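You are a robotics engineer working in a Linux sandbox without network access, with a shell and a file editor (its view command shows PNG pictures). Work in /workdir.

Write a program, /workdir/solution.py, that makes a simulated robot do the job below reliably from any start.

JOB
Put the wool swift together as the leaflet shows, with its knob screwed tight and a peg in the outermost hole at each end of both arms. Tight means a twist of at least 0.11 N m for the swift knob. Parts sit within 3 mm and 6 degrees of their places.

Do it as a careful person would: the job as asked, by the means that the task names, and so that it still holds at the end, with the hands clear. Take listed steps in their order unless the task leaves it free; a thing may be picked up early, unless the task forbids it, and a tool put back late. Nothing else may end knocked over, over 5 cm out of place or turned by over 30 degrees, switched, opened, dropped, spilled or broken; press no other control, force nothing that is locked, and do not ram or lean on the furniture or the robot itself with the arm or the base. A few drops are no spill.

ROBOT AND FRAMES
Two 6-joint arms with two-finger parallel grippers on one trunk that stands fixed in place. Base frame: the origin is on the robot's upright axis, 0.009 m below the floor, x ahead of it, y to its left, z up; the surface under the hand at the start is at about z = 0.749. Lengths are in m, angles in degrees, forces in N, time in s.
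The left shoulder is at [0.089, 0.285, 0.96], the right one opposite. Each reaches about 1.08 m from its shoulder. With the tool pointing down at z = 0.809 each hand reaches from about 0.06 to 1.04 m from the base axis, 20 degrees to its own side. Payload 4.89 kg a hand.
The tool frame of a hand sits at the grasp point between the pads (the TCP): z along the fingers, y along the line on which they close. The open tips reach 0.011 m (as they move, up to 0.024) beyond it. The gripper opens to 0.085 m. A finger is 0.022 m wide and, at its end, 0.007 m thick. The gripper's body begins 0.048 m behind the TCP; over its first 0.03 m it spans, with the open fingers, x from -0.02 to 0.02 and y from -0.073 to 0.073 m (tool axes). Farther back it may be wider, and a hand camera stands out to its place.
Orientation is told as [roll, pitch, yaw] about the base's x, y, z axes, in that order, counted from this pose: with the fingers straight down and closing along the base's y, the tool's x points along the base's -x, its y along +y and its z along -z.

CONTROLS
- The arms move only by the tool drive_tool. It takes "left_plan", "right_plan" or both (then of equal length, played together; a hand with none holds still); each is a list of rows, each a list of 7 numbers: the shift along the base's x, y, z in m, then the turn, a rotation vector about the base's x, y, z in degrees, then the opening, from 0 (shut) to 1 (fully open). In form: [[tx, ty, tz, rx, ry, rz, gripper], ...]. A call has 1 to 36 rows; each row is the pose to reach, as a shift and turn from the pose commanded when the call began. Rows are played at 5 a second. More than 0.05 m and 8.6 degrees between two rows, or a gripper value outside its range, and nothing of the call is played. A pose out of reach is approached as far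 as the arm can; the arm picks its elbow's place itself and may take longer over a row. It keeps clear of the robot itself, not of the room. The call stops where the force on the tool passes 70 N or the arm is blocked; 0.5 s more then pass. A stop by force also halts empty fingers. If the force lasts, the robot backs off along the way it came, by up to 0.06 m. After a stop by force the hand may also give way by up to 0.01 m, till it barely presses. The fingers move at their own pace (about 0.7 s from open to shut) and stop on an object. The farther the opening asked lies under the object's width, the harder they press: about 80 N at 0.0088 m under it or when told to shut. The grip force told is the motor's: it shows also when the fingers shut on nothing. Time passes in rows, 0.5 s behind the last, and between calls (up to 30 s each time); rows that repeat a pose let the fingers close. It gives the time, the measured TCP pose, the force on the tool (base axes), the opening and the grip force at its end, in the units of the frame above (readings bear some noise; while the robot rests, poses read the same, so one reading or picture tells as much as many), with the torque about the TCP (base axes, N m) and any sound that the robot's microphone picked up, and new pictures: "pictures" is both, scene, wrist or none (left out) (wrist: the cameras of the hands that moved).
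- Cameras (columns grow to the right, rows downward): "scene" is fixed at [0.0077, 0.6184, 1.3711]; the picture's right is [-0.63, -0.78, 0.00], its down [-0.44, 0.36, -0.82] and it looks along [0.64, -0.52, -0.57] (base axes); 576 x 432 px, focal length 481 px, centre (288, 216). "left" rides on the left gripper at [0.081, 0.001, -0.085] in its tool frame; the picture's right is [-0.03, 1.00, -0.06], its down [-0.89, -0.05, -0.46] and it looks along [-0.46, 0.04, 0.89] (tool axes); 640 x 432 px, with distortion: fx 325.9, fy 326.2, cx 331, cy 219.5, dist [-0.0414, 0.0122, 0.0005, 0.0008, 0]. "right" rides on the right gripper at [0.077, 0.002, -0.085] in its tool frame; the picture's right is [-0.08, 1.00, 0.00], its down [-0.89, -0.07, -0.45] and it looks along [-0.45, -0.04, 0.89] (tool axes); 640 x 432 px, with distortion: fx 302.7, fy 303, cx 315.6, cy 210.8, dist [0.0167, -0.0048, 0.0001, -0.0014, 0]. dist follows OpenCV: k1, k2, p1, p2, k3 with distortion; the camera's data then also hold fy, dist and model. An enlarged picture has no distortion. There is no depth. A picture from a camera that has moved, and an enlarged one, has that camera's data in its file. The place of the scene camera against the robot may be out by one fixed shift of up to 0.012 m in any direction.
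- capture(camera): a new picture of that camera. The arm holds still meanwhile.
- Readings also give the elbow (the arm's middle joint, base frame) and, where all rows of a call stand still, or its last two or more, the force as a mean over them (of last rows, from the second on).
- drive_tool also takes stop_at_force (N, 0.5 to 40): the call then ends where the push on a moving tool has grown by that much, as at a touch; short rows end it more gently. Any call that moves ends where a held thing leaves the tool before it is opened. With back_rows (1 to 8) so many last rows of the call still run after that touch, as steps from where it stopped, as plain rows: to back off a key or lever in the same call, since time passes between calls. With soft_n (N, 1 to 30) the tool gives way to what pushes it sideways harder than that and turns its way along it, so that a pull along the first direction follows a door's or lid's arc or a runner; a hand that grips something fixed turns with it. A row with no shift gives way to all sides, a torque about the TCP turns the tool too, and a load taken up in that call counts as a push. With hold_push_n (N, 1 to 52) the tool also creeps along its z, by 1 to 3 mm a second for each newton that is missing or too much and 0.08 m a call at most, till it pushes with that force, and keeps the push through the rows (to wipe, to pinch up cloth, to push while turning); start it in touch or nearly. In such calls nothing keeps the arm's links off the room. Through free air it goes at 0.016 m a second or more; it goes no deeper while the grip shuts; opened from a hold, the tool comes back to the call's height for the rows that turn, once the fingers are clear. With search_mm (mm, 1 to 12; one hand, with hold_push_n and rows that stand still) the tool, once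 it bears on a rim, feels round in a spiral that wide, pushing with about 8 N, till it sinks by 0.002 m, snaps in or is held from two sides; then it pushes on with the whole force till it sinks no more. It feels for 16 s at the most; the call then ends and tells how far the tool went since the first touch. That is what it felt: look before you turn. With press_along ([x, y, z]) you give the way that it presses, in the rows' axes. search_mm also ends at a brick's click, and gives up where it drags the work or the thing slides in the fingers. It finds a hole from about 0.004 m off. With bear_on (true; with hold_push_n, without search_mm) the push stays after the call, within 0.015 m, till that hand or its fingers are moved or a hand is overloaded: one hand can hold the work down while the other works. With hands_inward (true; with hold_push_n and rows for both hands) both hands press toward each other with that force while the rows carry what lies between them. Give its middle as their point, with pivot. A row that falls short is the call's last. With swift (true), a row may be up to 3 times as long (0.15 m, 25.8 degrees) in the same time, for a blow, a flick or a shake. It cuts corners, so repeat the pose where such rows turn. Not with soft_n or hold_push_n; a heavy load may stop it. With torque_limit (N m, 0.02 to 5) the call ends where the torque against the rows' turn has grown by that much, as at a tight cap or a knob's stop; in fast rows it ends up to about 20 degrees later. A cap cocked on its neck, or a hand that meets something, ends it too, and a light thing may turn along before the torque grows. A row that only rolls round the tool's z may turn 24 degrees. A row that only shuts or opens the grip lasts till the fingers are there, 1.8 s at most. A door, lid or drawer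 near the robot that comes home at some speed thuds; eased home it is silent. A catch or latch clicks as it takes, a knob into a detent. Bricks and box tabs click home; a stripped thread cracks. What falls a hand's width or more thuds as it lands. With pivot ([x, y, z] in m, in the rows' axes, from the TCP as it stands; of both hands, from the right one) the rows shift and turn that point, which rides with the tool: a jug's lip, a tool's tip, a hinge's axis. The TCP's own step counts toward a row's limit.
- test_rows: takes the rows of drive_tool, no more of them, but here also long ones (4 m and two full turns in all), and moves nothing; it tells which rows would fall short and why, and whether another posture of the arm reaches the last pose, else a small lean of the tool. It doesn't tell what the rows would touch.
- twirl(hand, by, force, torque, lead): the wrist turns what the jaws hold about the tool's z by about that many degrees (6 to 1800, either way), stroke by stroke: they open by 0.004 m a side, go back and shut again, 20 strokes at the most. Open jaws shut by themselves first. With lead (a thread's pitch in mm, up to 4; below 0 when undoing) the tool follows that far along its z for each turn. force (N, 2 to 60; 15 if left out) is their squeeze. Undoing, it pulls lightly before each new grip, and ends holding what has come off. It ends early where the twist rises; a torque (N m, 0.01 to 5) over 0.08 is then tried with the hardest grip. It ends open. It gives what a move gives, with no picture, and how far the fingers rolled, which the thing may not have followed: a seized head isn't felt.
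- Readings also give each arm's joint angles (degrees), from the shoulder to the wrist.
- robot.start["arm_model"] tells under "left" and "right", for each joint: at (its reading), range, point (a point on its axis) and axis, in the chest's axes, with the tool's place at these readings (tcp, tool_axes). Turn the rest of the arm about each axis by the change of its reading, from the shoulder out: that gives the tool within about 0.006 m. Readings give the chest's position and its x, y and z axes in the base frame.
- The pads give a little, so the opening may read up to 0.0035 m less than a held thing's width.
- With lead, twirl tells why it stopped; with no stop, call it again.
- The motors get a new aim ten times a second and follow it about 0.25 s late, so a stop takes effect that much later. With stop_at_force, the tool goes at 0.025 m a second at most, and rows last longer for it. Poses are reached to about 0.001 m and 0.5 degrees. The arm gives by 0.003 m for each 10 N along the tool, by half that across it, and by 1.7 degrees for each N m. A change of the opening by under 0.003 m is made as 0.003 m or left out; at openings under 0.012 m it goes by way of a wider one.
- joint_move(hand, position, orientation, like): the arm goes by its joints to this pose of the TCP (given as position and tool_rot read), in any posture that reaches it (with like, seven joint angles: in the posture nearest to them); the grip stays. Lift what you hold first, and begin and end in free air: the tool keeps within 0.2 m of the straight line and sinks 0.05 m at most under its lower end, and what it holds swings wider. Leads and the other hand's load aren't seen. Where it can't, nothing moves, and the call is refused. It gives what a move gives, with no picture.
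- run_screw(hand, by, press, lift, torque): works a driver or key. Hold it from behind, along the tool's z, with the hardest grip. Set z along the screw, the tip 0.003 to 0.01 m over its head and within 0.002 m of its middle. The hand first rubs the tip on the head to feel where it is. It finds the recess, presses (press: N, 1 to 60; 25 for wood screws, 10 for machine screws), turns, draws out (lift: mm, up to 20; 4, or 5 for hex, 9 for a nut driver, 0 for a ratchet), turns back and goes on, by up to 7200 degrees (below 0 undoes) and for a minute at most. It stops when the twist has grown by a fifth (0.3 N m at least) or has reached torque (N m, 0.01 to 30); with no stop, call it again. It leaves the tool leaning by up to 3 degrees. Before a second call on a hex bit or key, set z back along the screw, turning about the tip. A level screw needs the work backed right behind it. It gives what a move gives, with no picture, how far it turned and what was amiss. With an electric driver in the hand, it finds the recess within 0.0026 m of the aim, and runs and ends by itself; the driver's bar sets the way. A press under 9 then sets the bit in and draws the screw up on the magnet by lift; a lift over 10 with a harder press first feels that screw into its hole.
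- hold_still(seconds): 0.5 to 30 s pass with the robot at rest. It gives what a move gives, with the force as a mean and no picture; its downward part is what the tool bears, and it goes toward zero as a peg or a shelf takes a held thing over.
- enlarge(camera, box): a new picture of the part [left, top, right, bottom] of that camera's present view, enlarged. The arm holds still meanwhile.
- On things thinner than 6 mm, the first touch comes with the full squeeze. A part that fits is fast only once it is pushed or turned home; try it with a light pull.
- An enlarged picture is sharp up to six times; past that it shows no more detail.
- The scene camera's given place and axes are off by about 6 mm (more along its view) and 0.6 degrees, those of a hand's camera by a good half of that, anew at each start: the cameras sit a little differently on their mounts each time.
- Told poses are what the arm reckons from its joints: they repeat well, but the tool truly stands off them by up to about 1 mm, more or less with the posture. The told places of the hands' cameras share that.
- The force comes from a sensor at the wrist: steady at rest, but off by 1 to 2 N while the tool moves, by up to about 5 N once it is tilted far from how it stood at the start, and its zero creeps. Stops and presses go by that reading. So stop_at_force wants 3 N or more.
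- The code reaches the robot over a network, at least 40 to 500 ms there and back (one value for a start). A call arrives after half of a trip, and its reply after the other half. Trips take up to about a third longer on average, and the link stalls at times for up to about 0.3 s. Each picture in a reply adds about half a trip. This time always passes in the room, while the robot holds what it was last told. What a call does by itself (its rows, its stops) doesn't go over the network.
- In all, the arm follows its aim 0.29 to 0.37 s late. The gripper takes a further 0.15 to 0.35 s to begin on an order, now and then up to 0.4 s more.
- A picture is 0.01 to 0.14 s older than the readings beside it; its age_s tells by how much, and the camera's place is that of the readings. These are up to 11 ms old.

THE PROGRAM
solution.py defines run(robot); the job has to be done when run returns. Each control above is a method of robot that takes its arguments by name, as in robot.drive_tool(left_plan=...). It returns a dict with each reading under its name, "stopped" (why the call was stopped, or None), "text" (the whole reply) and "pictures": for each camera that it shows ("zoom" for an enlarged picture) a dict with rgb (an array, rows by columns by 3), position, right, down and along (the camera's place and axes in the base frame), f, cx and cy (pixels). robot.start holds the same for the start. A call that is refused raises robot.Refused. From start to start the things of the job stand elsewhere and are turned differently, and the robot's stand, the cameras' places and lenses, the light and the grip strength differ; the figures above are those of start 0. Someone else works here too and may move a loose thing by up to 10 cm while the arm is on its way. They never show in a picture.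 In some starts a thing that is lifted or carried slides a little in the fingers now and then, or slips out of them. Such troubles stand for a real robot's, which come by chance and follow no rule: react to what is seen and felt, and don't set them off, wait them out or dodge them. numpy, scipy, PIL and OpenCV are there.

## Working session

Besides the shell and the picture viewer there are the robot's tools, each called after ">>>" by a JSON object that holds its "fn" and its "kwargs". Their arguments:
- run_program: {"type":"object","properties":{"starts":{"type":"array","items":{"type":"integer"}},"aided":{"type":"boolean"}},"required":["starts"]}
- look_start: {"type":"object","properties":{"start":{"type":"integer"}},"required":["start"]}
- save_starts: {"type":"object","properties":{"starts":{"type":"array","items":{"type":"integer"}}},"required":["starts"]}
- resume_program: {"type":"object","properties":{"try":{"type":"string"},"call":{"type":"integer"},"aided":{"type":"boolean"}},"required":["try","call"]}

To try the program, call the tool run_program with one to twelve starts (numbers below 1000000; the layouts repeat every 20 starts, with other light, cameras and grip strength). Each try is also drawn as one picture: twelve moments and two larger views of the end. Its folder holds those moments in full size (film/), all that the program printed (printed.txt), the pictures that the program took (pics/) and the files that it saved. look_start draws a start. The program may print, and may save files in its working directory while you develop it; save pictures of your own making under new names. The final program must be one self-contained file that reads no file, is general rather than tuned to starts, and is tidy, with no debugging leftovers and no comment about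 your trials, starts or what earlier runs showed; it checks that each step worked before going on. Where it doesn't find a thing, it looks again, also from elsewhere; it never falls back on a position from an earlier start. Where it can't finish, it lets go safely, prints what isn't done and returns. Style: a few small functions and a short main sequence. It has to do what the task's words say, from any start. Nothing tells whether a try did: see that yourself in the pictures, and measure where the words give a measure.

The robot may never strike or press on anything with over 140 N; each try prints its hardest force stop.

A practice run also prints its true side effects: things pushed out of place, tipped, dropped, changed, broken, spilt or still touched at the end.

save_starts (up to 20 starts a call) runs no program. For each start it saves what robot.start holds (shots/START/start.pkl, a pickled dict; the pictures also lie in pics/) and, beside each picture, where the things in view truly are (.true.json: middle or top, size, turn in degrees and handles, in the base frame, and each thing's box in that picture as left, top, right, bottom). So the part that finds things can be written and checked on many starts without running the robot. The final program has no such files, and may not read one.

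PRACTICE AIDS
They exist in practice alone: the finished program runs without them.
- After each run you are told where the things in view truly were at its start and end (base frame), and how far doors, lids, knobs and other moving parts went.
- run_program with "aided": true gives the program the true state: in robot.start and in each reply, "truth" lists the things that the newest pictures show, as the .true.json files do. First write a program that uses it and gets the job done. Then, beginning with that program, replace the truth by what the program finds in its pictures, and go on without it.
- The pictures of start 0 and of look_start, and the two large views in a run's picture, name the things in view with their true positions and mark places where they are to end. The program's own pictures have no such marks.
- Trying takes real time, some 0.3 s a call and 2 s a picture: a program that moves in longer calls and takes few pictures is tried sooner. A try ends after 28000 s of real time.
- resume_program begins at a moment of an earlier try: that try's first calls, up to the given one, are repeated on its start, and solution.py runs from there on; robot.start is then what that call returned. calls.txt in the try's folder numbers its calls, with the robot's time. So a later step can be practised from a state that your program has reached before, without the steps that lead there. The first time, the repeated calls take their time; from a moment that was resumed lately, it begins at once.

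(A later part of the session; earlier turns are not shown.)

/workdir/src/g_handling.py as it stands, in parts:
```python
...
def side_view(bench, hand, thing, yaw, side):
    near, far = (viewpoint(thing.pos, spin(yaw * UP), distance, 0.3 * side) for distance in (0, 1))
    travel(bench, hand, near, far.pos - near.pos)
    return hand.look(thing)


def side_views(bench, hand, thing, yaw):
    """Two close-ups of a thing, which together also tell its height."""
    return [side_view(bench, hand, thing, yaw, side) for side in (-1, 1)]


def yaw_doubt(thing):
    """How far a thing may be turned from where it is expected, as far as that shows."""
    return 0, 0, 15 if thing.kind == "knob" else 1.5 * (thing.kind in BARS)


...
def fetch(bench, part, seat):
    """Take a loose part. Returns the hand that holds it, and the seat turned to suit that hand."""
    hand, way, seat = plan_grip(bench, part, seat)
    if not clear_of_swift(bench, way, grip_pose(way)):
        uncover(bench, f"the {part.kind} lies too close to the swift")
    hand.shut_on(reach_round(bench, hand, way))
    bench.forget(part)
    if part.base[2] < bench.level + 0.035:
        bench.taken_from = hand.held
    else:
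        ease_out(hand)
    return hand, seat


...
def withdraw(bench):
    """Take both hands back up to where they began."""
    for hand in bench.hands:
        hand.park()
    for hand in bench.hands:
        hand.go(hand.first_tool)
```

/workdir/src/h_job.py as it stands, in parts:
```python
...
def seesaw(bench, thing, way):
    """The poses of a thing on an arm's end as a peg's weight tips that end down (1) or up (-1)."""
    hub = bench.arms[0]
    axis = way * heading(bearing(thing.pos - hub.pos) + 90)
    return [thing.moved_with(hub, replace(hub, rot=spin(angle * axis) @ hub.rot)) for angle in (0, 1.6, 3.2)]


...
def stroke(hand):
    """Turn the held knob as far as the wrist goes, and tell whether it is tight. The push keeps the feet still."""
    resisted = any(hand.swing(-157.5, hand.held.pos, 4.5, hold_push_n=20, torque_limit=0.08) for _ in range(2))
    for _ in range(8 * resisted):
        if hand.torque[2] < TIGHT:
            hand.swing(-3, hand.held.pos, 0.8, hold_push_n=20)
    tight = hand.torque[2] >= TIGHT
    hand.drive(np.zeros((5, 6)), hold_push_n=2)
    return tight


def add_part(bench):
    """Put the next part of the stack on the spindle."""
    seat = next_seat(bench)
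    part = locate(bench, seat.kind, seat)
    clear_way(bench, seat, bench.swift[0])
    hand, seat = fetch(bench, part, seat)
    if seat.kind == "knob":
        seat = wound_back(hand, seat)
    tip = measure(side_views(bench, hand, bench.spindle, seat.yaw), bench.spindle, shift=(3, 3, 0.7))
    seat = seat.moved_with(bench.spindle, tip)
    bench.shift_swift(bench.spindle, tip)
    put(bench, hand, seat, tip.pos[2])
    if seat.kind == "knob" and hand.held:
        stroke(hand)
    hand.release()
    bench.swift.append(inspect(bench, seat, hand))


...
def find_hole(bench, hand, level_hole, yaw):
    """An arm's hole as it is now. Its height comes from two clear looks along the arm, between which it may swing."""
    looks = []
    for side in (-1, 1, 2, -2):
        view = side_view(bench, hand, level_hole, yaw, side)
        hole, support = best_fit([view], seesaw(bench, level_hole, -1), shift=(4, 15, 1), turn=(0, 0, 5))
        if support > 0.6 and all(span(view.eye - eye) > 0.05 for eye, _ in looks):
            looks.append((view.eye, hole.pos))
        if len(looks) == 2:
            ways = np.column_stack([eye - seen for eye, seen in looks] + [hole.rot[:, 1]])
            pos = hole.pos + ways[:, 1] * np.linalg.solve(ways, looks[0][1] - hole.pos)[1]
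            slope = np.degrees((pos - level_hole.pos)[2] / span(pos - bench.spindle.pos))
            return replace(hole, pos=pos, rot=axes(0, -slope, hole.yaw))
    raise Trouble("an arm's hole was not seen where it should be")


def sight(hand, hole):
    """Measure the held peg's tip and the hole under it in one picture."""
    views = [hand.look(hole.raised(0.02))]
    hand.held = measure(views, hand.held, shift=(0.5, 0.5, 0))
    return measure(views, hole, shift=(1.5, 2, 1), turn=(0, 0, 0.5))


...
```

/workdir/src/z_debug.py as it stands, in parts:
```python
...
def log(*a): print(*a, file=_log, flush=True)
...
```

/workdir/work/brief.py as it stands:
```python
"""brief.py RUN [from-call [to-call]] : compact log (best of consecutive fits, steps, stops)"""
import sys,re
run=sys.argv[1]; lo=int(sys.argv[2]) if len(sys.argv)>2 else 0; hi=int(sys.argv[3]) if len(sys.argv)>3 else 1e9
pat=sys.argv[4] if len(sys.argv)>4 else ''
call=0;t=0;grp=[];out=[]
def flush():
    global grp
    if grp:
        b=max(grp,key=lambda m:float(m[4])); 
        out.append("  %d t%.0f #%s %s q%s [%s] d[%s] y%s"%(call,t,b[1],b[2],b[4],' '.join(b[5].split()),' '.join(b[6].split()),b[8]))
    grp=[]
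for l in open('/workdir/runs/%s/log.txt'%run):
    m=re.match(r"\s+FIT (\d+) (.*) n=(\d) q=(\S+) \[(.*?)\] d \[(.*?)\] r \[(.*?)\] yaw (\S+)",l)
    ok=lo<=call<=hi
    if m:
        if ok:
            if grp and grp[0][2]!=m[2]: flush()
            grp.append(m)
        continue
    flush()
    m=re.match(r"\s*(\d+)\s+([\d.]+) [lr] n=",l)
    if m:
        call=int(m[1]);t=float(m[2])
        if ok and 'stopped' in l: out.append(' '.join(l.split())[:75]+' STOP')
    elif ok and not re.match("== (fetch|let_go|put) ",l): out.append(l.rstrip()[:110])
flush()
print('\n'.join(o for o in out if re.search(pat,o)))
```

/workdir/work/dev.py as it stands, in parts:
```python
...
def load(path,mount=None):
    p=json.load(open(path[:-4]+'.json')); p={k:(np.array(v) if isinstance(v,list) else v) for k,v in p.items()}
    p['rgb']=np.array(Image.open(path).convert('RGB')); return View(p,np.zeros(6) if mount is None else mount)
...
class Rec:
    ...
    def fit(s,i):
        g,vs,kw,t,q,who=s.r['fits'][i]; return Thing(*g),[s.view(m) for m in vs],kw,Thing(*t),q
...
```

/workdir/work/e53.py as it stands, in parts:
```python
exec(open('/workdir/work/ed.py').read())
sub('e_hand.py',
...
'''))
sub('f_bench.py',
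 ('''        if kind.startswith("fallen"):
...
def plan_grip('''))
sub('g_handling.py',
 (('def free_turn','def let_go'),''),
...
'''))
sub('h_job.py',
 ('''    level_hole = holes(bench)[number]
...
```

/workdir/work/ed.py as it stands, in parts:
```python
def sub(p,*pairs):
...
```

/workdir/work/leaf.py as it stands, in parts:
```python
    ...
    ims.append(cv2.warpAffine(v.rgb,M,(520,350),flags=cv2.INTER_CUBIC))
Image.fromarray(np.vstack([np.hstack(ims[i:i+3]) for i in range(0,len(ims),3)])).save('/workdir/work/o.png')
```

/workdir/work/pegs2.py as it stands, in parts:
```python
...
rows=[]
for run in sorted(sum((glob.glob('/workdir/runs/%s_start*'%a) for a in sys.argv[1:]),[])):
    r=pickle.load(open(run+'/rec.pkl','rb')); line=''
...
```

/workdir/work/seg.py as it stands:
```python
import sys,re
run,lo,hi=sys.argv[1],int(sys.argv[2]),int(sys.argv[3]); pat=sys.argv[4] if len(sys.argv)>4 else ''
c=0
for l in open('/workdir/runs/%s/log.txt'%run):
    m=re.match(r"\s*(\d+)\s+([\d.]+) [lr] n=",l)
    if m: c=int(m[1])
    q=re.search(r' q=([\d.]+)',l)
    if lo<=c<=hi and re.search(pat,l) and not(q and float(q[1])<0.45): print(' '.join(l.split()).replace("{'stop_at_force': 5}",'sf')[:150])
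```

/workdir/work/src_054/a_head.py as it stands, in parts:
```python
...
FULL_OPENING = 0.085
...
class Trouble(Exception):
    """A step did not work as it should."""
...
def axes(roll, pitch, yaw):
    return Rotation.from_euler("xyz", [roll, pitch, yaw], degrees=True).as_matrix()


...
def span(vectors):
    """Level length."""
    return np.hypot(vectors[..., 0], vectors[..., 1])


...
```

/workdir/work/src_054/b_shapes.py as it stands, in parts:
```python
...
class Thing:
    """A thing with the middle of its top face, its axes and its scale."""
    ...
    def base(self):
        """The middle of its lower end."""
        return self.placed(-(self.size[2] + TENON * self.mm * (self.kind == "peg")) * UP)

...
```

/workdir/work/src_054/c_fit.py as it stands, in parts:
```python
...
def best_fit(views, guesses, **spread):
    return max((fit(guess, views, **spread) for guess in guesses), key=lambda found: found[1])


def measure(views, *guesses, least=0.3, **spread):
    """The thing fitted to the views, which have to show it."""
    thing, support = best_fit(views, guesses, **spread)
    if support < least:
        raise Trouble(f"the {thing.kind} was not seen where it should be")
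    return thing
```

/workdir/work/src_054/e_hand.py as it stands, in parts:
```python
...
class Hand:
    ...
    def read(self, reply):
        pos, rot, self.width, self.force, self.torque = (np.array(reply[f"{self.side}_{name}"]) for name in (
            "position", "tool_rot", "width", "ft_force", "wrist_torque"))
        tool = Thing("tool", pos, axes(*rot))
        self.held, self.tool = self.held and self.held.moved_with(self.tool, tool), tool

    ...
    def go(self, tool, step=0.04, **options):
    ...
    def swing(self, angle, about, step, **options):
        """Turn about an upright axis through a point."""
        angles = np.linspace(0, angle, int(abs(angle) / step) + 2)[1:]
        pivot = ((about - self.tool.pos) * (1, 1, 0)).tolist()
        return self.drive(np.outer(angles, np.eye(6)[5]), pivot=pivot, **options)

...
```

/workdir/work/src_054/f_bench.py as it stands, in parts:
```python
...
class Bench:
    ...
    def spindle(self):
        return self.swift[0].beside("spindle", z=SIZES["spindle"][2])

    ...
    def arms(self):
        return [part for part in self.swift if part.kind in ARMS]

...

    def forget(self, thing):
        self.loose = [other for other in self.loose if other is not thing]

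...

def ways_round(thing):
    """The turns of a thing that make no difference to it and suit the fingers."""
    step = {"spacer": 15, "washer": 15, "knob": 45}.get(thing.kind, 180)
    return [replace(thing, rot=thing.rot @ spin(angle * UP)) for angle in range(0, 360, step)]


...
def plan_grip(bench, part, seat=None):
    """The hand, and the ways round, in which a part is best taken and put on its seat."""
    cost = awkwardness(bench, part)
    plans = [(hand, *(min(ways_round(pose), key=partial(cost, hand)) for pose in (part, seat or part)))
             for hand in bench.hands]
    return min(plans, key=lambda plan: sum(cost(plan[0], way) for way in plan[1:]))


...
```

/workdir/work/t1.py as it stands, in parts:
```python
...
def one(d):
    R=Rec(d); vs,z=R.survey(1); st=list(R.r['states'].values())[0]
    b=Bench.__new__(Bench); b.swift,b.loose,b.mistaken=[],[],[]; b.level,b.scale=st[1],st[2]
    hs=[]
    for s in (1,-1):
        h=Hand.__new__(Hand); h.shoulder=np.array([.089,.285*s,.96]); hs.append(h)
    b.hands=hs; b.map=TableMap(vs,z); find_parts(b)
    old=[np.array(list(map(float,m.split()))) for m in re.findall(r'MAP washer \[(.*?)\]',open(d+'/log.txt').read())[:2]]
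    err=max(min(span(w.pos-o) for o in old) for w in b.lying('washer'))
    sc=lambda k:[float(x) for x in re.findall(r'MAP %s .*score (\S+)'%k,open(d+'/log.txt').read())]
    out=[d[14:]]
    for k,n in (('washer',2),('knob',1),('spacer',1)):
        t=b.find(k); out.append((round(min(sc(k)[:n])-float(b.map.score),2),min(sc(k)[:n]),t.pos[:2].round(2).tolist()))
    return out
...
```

```bash
cd /workdir && cp -r src work/src_056 && python - <<'EOF'
exec(open('work/ed.py').read())
sub('g_handling.py',('''def yaw_doubt(thing):
''','''def clear_views(bench, hand, guesses, yaw, **spread):
    """Two close-ups, well apart, that show a thing past the held part, and the thing as each of them shows it."""
    views, seen = [], []
    for side in (-1.2, 1.2, 2.2, -2.2):
        view = side_view(bench, hand, guesses[0], yaw, side)
        thing, support = best_fit([view], guesses, **spread)
        if support > 0.58 and all(span(view.eye - other.eye) > 0.045 for other in views):
            views.append(view)
            seen.append(thing)
        if len(views) == 2:
            return views, seen
    raise Trouble(f"the {thing.kind} was not seen where it should be")


def yaw_doubt(thing):
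'''))
sub('h_job.py',(('''    looks = []
    for side in (-1, 1, 2, -2):''','''

def sight('''),'''    guesses = seesaw(bench, level_hole, -1)
    views, (first, hole) = clear_views(bench, hand, guesses, yaw, shift=(4, 15, 1), turn=(0, 0, 5))
    ways = np.column_stack([views[0].eye - first.pos, views[1].eye - hole.pos, hole.rot[:, 1]])
    pos = hole.pos + ways[:, 1] * np.linalg.solve(ways, first.pos - hole.pos)[1]
    slope = np.degrees((pos - level_hole.pos)[2] / span(pos - bench.spindle.pos))
    return replace(hole, pos=pos, rot=axes(0, -slope, hole.yaw))
'''),
('''    tip = measure(side_views(bench, hand, bench.spindle, seat.yaw), bench.spindle, shift=(3, 3, 0.7))
''','''    views, _ = clear_views(bench, hand, [bench.spindle], seat.yaw, shift=(3, 3, 0))
    tip = measure(views, bench.spindle, shift=(3, 3, 0.7))
'''))
EOF
python - <<'EOF'
exec(open('/workdir/work/dev.py').read())
out=[]
for run in sorted(glob.glob('/workdir/runs/056_*')+glob.glob('/workdir/runs/050_*')):
    R=Rec(run); qs=[]
    for i,f in enumerate(R.r['fits']):
        if f[0][0]=='spindle' and len(qs)<14:
            g,vs,kw,t,q=R.fit(i); qs+=[fit(g,[v],shift=(3,3,0))[1] for v in vs]
    print(run[-12:],np.round(sorted(qs)[:4],2))
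EOF
python work/brief.py 056_start140 0 1000 "==|TROUBLE" | sed -n '/tighten/,$p' | head -40;  python work/brief.py 056_start143 60 150 | cut -c1-110 | grep -B8 -A8 TROUBLE
```

```text
050_start101 [0.86 0.92 0.92 0.92]
050_start118 [0.79 0.86 0.94 0.94]
050_start123 [0.92 0.93 0.95 0.95]
050_start124 [0.87 0.89 0.93 0.94]
050_start125 [0.91 0.91 0.92 0.92]
050_start126 [0.9  0.92 0.93 0.95]
050_start127 [0.87 0.9  0.91 0.92]
050_start128 [0.91 0.92 0.93 0.93]
050_start129 [0.9  0.91 0.92 0.92]
050_start130 [0.91 0.92 0.93 0.93]
050_start131 [0.9  0.92 0.92 0.92]
050_start132 [0.92 0.92 0.93 0.93]
056_start133 [0.91 0.91 0.92 0.92]
056_start134 [0.88 0.92 0.92 0.93]
056_start135 [0.86 0.86 0.92 0.93]
056_start136 [0.89 0.9  0.9  0.94]
056_start137 [0. 0. 0. 0.]
056_start138 [0.56 0.91 0.92 0.92]
056_start139 [0.91 0.92 0.93 0.94]
056_start140 [0.87 0.88 0.92 0.94]
056_start141 [0.87 0.88 0.88 0.91]
056_start142 [0.53 0.81 0.92 0.93]
056_start143 [0.88 0.92 0.94 0.94]
056_start144 [0.87 0.92 0.93 0.93]
== tighten call 323
== inspect knob right call 382
== set_peg 0 call 387
== locate peg peg call 387
== turn_arms call 393
== set_peg 1 call 422
== locate peg peg call 422
== turn_arms call 428
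== set_peg 2 call 461
== locate peg peg call 461
== turn_arms call 467
== set_peg 3 call 508
== locate peg peg call 508
== turn_arms call 514
== set_peg 4 call 542
== locate peg peg call 542
== turn_arms call 547
== turn_arms 0 call 547
!! TROUBLE in fetch the peg lies too close to the swift
!! TROUBLE in set_peg the peg lies too close to the swift
== survey 0.04 call 549
== inspect peg right call 577
== inspect peg left call 581
== inspect peg right call 587
== set_peg 4 call 593
== locate peg peg call 593
== turn_arms call 616
== inspect peg right call 649
== inspect peg left call 654
== inspect peg right call 660
== inspect peg right call 666
== turn_arms call 670
97 173.6 r n=8 [ 0.6231 -0.1577 0.7719] [0.0, -0.2, 80.5] w44.0 F [-0.1 -0. STOP
== inspect spindle foot right call 98
  102 t181 #30 spindle foot q0.82 [0.6161 -0.2004 0.7639] d[-0.4 -0.2 0.1] y80.4
== add_part call 103
== locate cross foot cross foot call 103
  106 t184 #31 spindle foot q0.52 [0.5212 -0.1256 0.764] d[0.6 0.1 -0.3] y88.3
  106 t184 #32 cross foot q0.93 [0.5211 -0.1262 0.7642] d[-0. 0.1 -0.1] y88.3
  109 t191 #33 cross foot q0.28 [0.5126 -0.1266 0.7642] d[-0.7 8.5 0.] y88.4
!! TROUBLE in fetch the cross foot was not seen where it should be
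!! TROUBLE in add_part the cross foot was not seen where it should be
== survey 0.04 call 112
  MAP lower arm [0.5298 0.2507 0.7601] yaw 81
  MAP upper arm [0.6181 0.3086 0.7601] yaw 78
  MAP spindle foot [ 0.51   -0.1791  0.764 ] yaw 89
  MAP cross foot [ 0.6139 -0.2006  0.764 ] yaw 80
  MAP peg block [ 0.81   -0.2598  0.767 ] yaw 85
  MAP washer [0.711  0.332  0.7492] yaw 0
  MAP washer [0.7229 0.39   0.7492] yaw 0
```

```bash
cd /workdir && sed -i 's/support > 0.58/support > 0.6/' src/g_handling.py && python work/seg.py 056_start140 541 549 | cut -c1-130; python work/seg.py 056_start140 611 622 | cut -c1-130; python - <<'EOF'
exec(open('/workdir/work/dev.py').read())
r=pickle.load(open('runs/056_start140/rec.pkl','rb'))
for k in (542,593):
    name,level,scale,mounts,swift,loose=r['states'][k]
    print(k)
    for t in swift[4:6]+swift[8:]+loose: T=Thing(*t); print('  ',T.kind,T.pos,round(T.yaw))
EOF
```

```text
541 1144.6 r n=4 [ 0.7597 -0.2815 0.9039] [-0.1, 0.3, 68.9] w16.1 F [-0.5 -0.7 -0.1] Tz 0.0 sf
542 1146.8 r n=4 [ 0.7597 -0.2815 0.9039] [-0.1, 0.3, 68.9] w31.9 F [-0.5 -0.5 0.1] Tz 0.02
== set_peg 4 call 542
== locate peg peg call 542
543 1148.5 r n=4 [ 0.7593 -0.2813 0.9593] [-0.1, 0.3, 68.9] w31.9 F [-0.1 -0.7 0. ] Tz -0.01
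544 1152.4 r n=15 [ 0.772 -0.2587 0.9584] [-0.1, -0.2, -34.2] w31.9 F [ 0.1 -1.1 -0.3] Tz 0.0
546 1154.4 r n=4 [ 0.8325 -0.1689 0.9588] [-0.1, -0.2, -34.1] w31.9 F [-0.1 -0.7 -0.5] Tz 0.0
FIT 209 peg n=2 q=0.87 [ 0.7854 -0.2029 0.8646] d [-5.8 0.4 0.9] r [0. 0. 0.] yaw 146.0 s 0.972
== turn_arms call 547
== fetch peg peg call 547
== turn_arms 0 call 547
!! TROUBLE in fetch the peg lies too close to the swift
!! TROUBLE in set_peg the peg lies too close to the swift
== let_go call 547
548 1156.8 l n=4 [0.4203 0.5997 1.08 ] [0.1, 0.4, -0.1] w31.9 F [0. 0.4 0.1] Tz 0.03
549 1158.4 r n=4 [ 0.8324 -0.1691 0.9588] [0.0, -0.2, -34.2] w31.9 F [-0.2 -0.9 -0.6] Tz 0.0
== survey 0.04 call 549
611 1278.5 r n=4 [ 0.8115 -0.1262 0.9587] [-0.2, -0.1, -33.9] w31.9 F [-0.4 -0.8 0.3] Tz -0.01
613 1284.8 r n=5 [ 0.7722 -0.2587 0.9591] [0.0, 0.0, -34.3] w31.9 F [-0.5 -0.2 -0.7] Tz 0.0
615 1286.7 r n=4 [ 0.8325 -0.169 0.9582] [-0.2, 0.0, -33.8] w31.9 F [-0.1 -0.4 0.2] Tz 0.0
FIT 271 peg n=2 q=0.84 [ 0.7854 -0.2029 0.8641] d [-5.8 0.4 0.4] r [0. 0. 0.] yaw 146.0 s 0.972
== turn_arms call 616
== fetch peg peg call 616
617 1289.8 r n=3 [ 0.7858 -0.2021 0.9594] [0.3, 0.3, -34.3] w31.9 F [-0.7 -1.3 -0.1] Tz 0.02
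618 1293.2 r n=13 [ 0.7857 -0.2031 0.8996] [-0.2, 0.1, -33.8] w31.9 F [-0.1 -0.3 0.2] Tz 0.01 sf
FIT 272 peg n=1 q=0.85 [ 0.7853 -0.2031 0.8641] d [ 0. -0.2 0. ] r [0. 0. 0.] yaw -34.0 s 0.972
620 1296.8 r n=11 [ 0.7854 -0.203 0.8523] [0.1, -0.3, -33.8] w31.9 F [-0.5 -0.5 0.1] Tz 0.01 sf
621 1299.0 r n=4 [ 0.7854 -0.203 0.8524] [0.1, -0.3, -33.8] w16.1 F [-0.5 -0.7 0.3] Tz 0.01
622 1301.6 r n=9 [ 0.785 -0.2033 1.0393] [0.1, -0.3, -33.8] w16.1 F [-0.4 -1. -0.1] Tz 0.0
542
   lower arm [ 0.5848 -0.2088  0.8216] -21
   upper arm [ 0.5856 -0.2085  0.8213] -111
   peg [ 0.5145 -0.3781  0.9145] -21
   peg [ 0.6641 -0.0368  0.9139] -21
   peg [ 0.7596 -0.2824  0.9148] 69
   peg block [ 0.7489 -0.1338  0.7713] 116
   washer rest [0.691  0.438  0.7567] -42
   peg [ 0.7808 -0.1993  0.8636] 146
593
   lower arm [ 0.5848 -0.2088  0.8216] -23
   upper arm [ 0.5856 -0.2085  0.8213] -113
   peg [ 0.5084 -0.3755  0.9145] -23
   peg [ 0.6703 -0.0397  0.9139] -23
   peg [ 0.7568 -0.2887  0.9148] 67
   washer rest [0.691  0.438  0.7567] -42
   peg block [ 0.7489 -0.1338  0.7713] 116
   peg [ 0.7808 -0.1993  0.8636] 146
   peg [ 0.7595 -0.1556  0.8636] 146
   peg [ 0.7382 -0.112   0.8636] 146
   peg [ 0.7169 -0.0683  0.8636] 146
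   peg [ 0.6357 -0.0925  0.9137] 157
```

```bash
cd /workdir && python - <<'EOF'
exec(open('work/ed.py').read())
sub('f_bench.py',('''    def forget(self, thing):
''','''    def is_low(self, thing):
        """Whether a thing is down on the table or its holder, and not up on the swift's arms."""
        return thing.base[2] < self.level + 0.035

    def forget(self, thing):
'''),
('''def ways_round(thing):''','''def ways_round(bench, thing):'''),
('''    step = {"spacer": 15, "washer": 15, "knob": 45}.get(thing.kind, 180)''',
 '''    step = {"spacer": 15, "washer": 15, "knob": 45, "peg": 60 if bench.is_low(thing) else 180}.get(thing.kind, 180)'''),
('min(ways_round(pose), key','min(ways_round(bench, pose), key'))
sub('g_handling.py',('if part.base[2] < bench.level + 0.035:','if bench.is_low(part):'))
EOF
grep -n "ways_round" src/*.py; sh build.sh; python work/names.py
cat > work/endsheet.py <<'EOF'
"""endsheet.py RUN : the large end views of a batch, and the last knob torque"""
import sys,glob,re,os,numpy as np,cv2
from PIL import Image
ims=[]
for d in sorted(glob.glob('/workdir/runs/%s_start*'%sys.argv[1])):
    im=np.array(Image.open(d+'/film.png').convert('RGB'))[600:]
    im=cv2.resize(im[:,50:1260],None,fx=0.62,fy=0.62,interpolation=cv2.INTER_AREA)
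    cv2.putText(im,d.split('start')[1],(6,24),0,0.8,(255,255,0),2); ims.append(im)
    if os.path.exists(d+'/log.txt'):
        t=[float(x) for x in re.findall(r"Tz (\S+) \{'hold_push",open(d+'/log.txt').read())]
        print(d[-3:],'torque',max(t,default=0),end='; ')
while len(ims)%2: ims.append(ims[0]*0)
Image.fromarray(np.vstack([np.hstack(ims[i:i+2]) for i in range(0,len(ims),2)])).save('/workdir/work/o.png')
EOF
python work/endsheet.py 056; ls runs/056_start135 runs/056_start135/film
```

```text
src/f_bench.py:131:def ways_round(bench, thing):
src/f_bench.py:168:    plans = [(hand, *(min(ways_round(bench, pose), key=partial(cost, hand)) for pose in (part, seat or part)))
1592 solution.py
undefined set()
unused set() {'_eye', '_'}
long [1536, 1537, 1545, 1580, 1584, 1590, 1592]
133 torque 0.48; 134 torque 0.31; 135 torque 0.37; 136 torque 0.26; 137 torque 0; 138 torque 0.28; 139 torque 0.76; 140 torque 0.37; 141 torque 0.95; 142 torque 1.07; 143 torque 0.34; 144 torque 0.32; runs/056_start135:
calls.txt
film
film.png
log.txt
pics
printed.txt
rec.pkl
solution.py

runs/056_start135/film:
00_0s.png
01_35s.png
02_88s.png
03_156s.png
04_222s.png
05_310s.png
06_439s.png
07_613s.png
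08_817s.png
09_1010s.png
10_1182s.png
11_1321s.png
```

View /workdir/work/o.png

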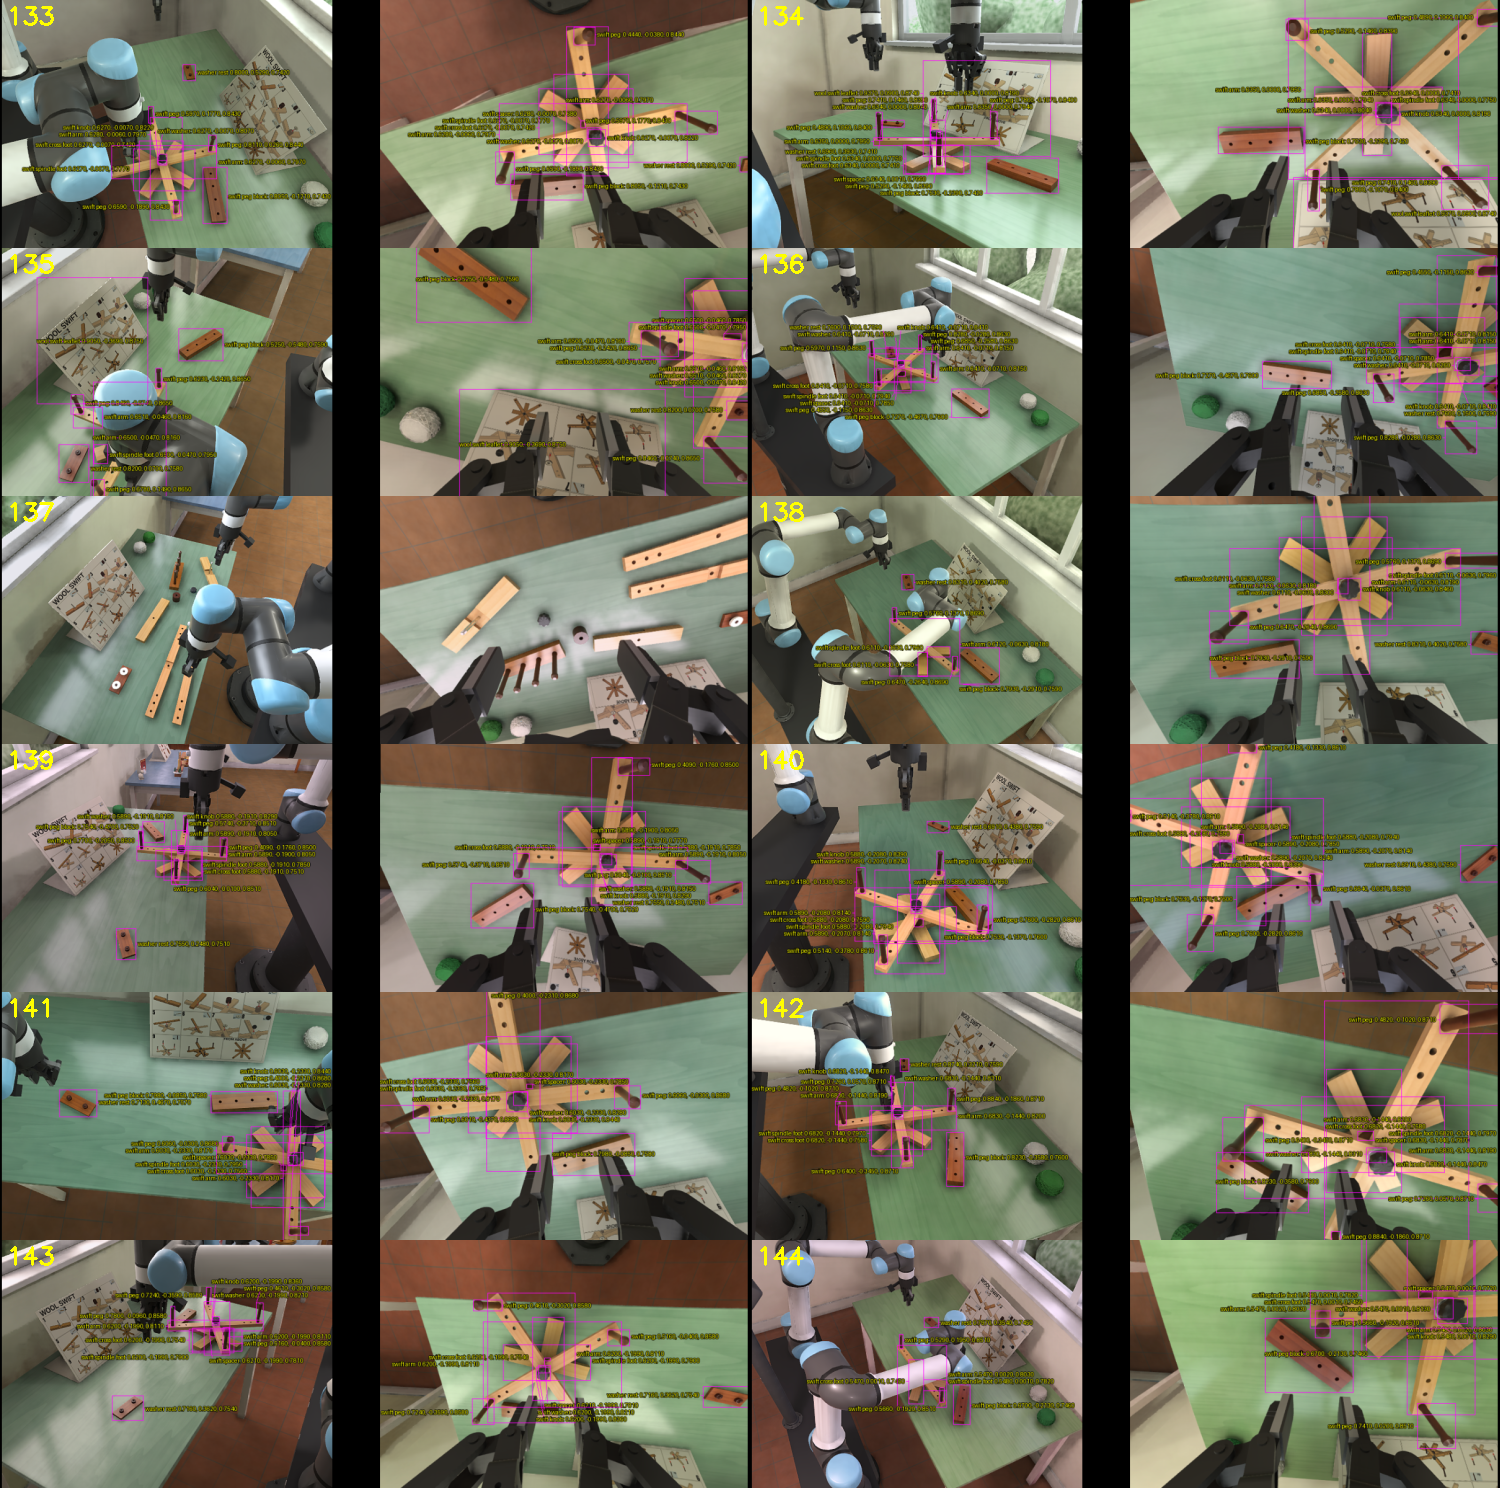

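```bash
cd /workdir && for s in 135 138; do python work/brief.py 056_start$s 620 700 "peg q"; done; for s in 142 141 139 136; do grep "hold_push" runs/056_start$s/log.txt | tail -4 | tr -s ' ' | cut -c1-260; echo; done; grep -h SOUND runs/05[06]_*/log.txt | sort | uniq -c; grep -h "hold_push" runs/04[18]_*/log.txt runs/05*/log.txt | sed 's/.*Tz \([^ ]*\) .*/\1/' | sort -g | tail -12 | tr '\n' ' '
```

```text
  632 t1278 #280 peg q0.88 [0.8465 -0.0729 0.9218] d[-0.5 -0.3 -0.9] y81.9
  636 t1284 #283 peg q0.89 [0.4563 -0.0176 0.9214] d[0.4 -0.1 -0.6] y81.9
  642 t1296 #286 peg q0.97 [0.6782 0.149 0.9212] d[0.5 0.3 -1.2] y-8.4
  648 t1308 #289 peg q0.92 [0.6233 -0.2414 0.9225] d[0. -0.3 -0.2] y-8.4
  633 t1306 #270 peg q0.92 [0.6477 -0.2638 0.928] d[-0.3 -0.2 -0.4] y11.7
  639 t1319 #273 peg q0.84 [0.5764 0.137 0.9282] d[0.5 0.2 -0.9] y11.7
  643 t1325 #276 peg q0.88 [0.8118 -0.0275 0.9277] d[0.8 -0. -2.1] y-78.4
  649 t1339 #279 peg q0.91 [0.411 -0.0991 0.928] d[-0.3 0.2 -0.9] y101.6
 370 871.9 r n=4 [ 0.6824 -0.1445 0.8649] [0.3, 0.1, 113.8] w32.7 F [-4.3 -2.2 19.5] Tz 0.22 {'hold_push_n': 20} 
 371 873.6 r n=4 [ 0.6824 -0.1445 0.8649] [0.3, 0.1, 110.9] w32.7 F [-4.3 -2.4 19.4] Tz 0.23 {'hold_push_n': 20} 
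 372 875.3 r n=4 [ 0.6824 -0.1444 0.8648] [0.2, 0.1, 109.5] w33.3 F [-4.3 -3. 19.8] Tz 1.07 {'hold_push_n': 20} 
 373 877.3 r n=5 [ 0.6825 -0.144 0.865 ] [0.3, 0.1, 108.2] w33.3 F [-2.1 1. 0.7] Tz 0.43 {'hold_push_n': 2} 

 408 991.8 r n=36 [ 0.6029 -0.2334 0.8608] [-0.3, -0.1, 10.2] w32.9 F [-4.5 -0.6 19.4] Tz 0.09 {'hold_push_n': 20, 'torque_limit': 0.08} 
 409 994.1 r n=36 [ 0.603 -0.2333 0.8607] [-0.2, -0.2, -7.3] w32.9 F [-0.2 0.5 3. ] Tz -0.05 {'hold_push_n': 20, 'torque_limit': 0.08} stopped in row 5 (right hand): the torque grew by the amount asked; the commanded pose is now the measured one
 410 995.8 r n=4 [ 0.6032 -0.2331 0.8607] [-0.2, -0.1, -8.4] w32.9 F [-3.9 -1.2 19. ] Tz 0.95 {'hold_push_n': 20} 
 411 997.8 r n=5 [ 0.6034 -0.233 0.8607] [-0.2, -0.1, -9.6] w32.9 F [0.1 0.6 0.5] Tz 0.32 {'hold_push_n': 2} 

 382 788.2 r n=4 [ 0.5877 -0.1911 0.8463] [-0.1, -0.2, -129.9] w29.2 F [-5.5 -2. 20.5] Tz 0.12 {'hold_push_n': 20} 
 383 789.6 r n=4 [ 0.5878 -0.1911 0.8463] [-0.1, -0.2, -133.0] w29.2 F [-5.2 -1.9 20.6] Tz 0.14 {'hold_push_n': 20} 
 384 791.1 r n=4 [ 0.588 -0.1909 0.8463] [0.0, -0.2, -134.7] w29.2 F [-4.5 -2.1 20.1] Tz 0.76 {'hold_push_n': 20} 
 385 792.8 r n=5 [ 0.5882 -0.1908 0.8463] [0.0, -0.2, -135.7] w29.2 F [-1.5 -0.3 3.8] Tz 0.24 {'hold_push_n': 2} 

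 417 866.8 r n=36 [ 0.6407 -0.0709 0.8594] [0.1, -0.1, 165.3] w30.8 F [-1. 0.5 2. ] Tz -0.05 {'hold_push_n': 20, 'torque_limit': 0.08} stopped in row 5 (right hand): the torque grew by the amount asked; the commanded pose is now the measured one
 418 868.2 r n=4 [ 0.6407 -0.0709 0.8594] [0.1, 0.0, 162.6] w30.8 F [-4.6 -2.3 22. ] Tz 0.09 {'hold_push_n': 20} 
 419 869.7 r n=4 [ 0.6408 -0.0708 0.8594] [0.1, -0.1, 160.3] w30.8 F [-4.5 -1.8 19.8] Tz 0.26 {'hold_push_n': 20} 
 420 871.4 r n=5 [ 0.6408 -0.0708 0.8594] [0.1, -0.1, 159.7] w30.8 F [-0.5 0. 0.3] Tz 0.08 {'hold_push_n': 2} 

      1    SOUND thud
0.56 0.56 0.58 0.61 0.62 0.66 0.73 0.75 0.76 0.76 0.95 1.07 
```

```bash
cd /workdir && python - <<'EOF'
exec(open('work/ed.py').read())
sub('h_job.py',('for _ in range(8 * resisted):','for _ in range(24 * resisted):'),
('hand.swing(-3, hand.held.pos, 0.8, hold_push_n=20)','hand.swing(-1, hand.held.pos, 0.3, hold_push_n=20)'))
sub('g_handling.py',('''    """Take both hands back up to where they began."""''','''    """Take both hands, wide open, back up to where they began."""'''),
('''        hand.go(hand.first_tool)''','''        hand.opening = FULL_OPENING
        hand.go(hand.first_tool)'''))
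EOF
sh build.sh; python work/names.py
```

```text
1593 solution.py
undefined set()
unused set() {'_', '_eye'}
long [1537, 1538, 1546, 1581, 1585, 1591, 1593]
```

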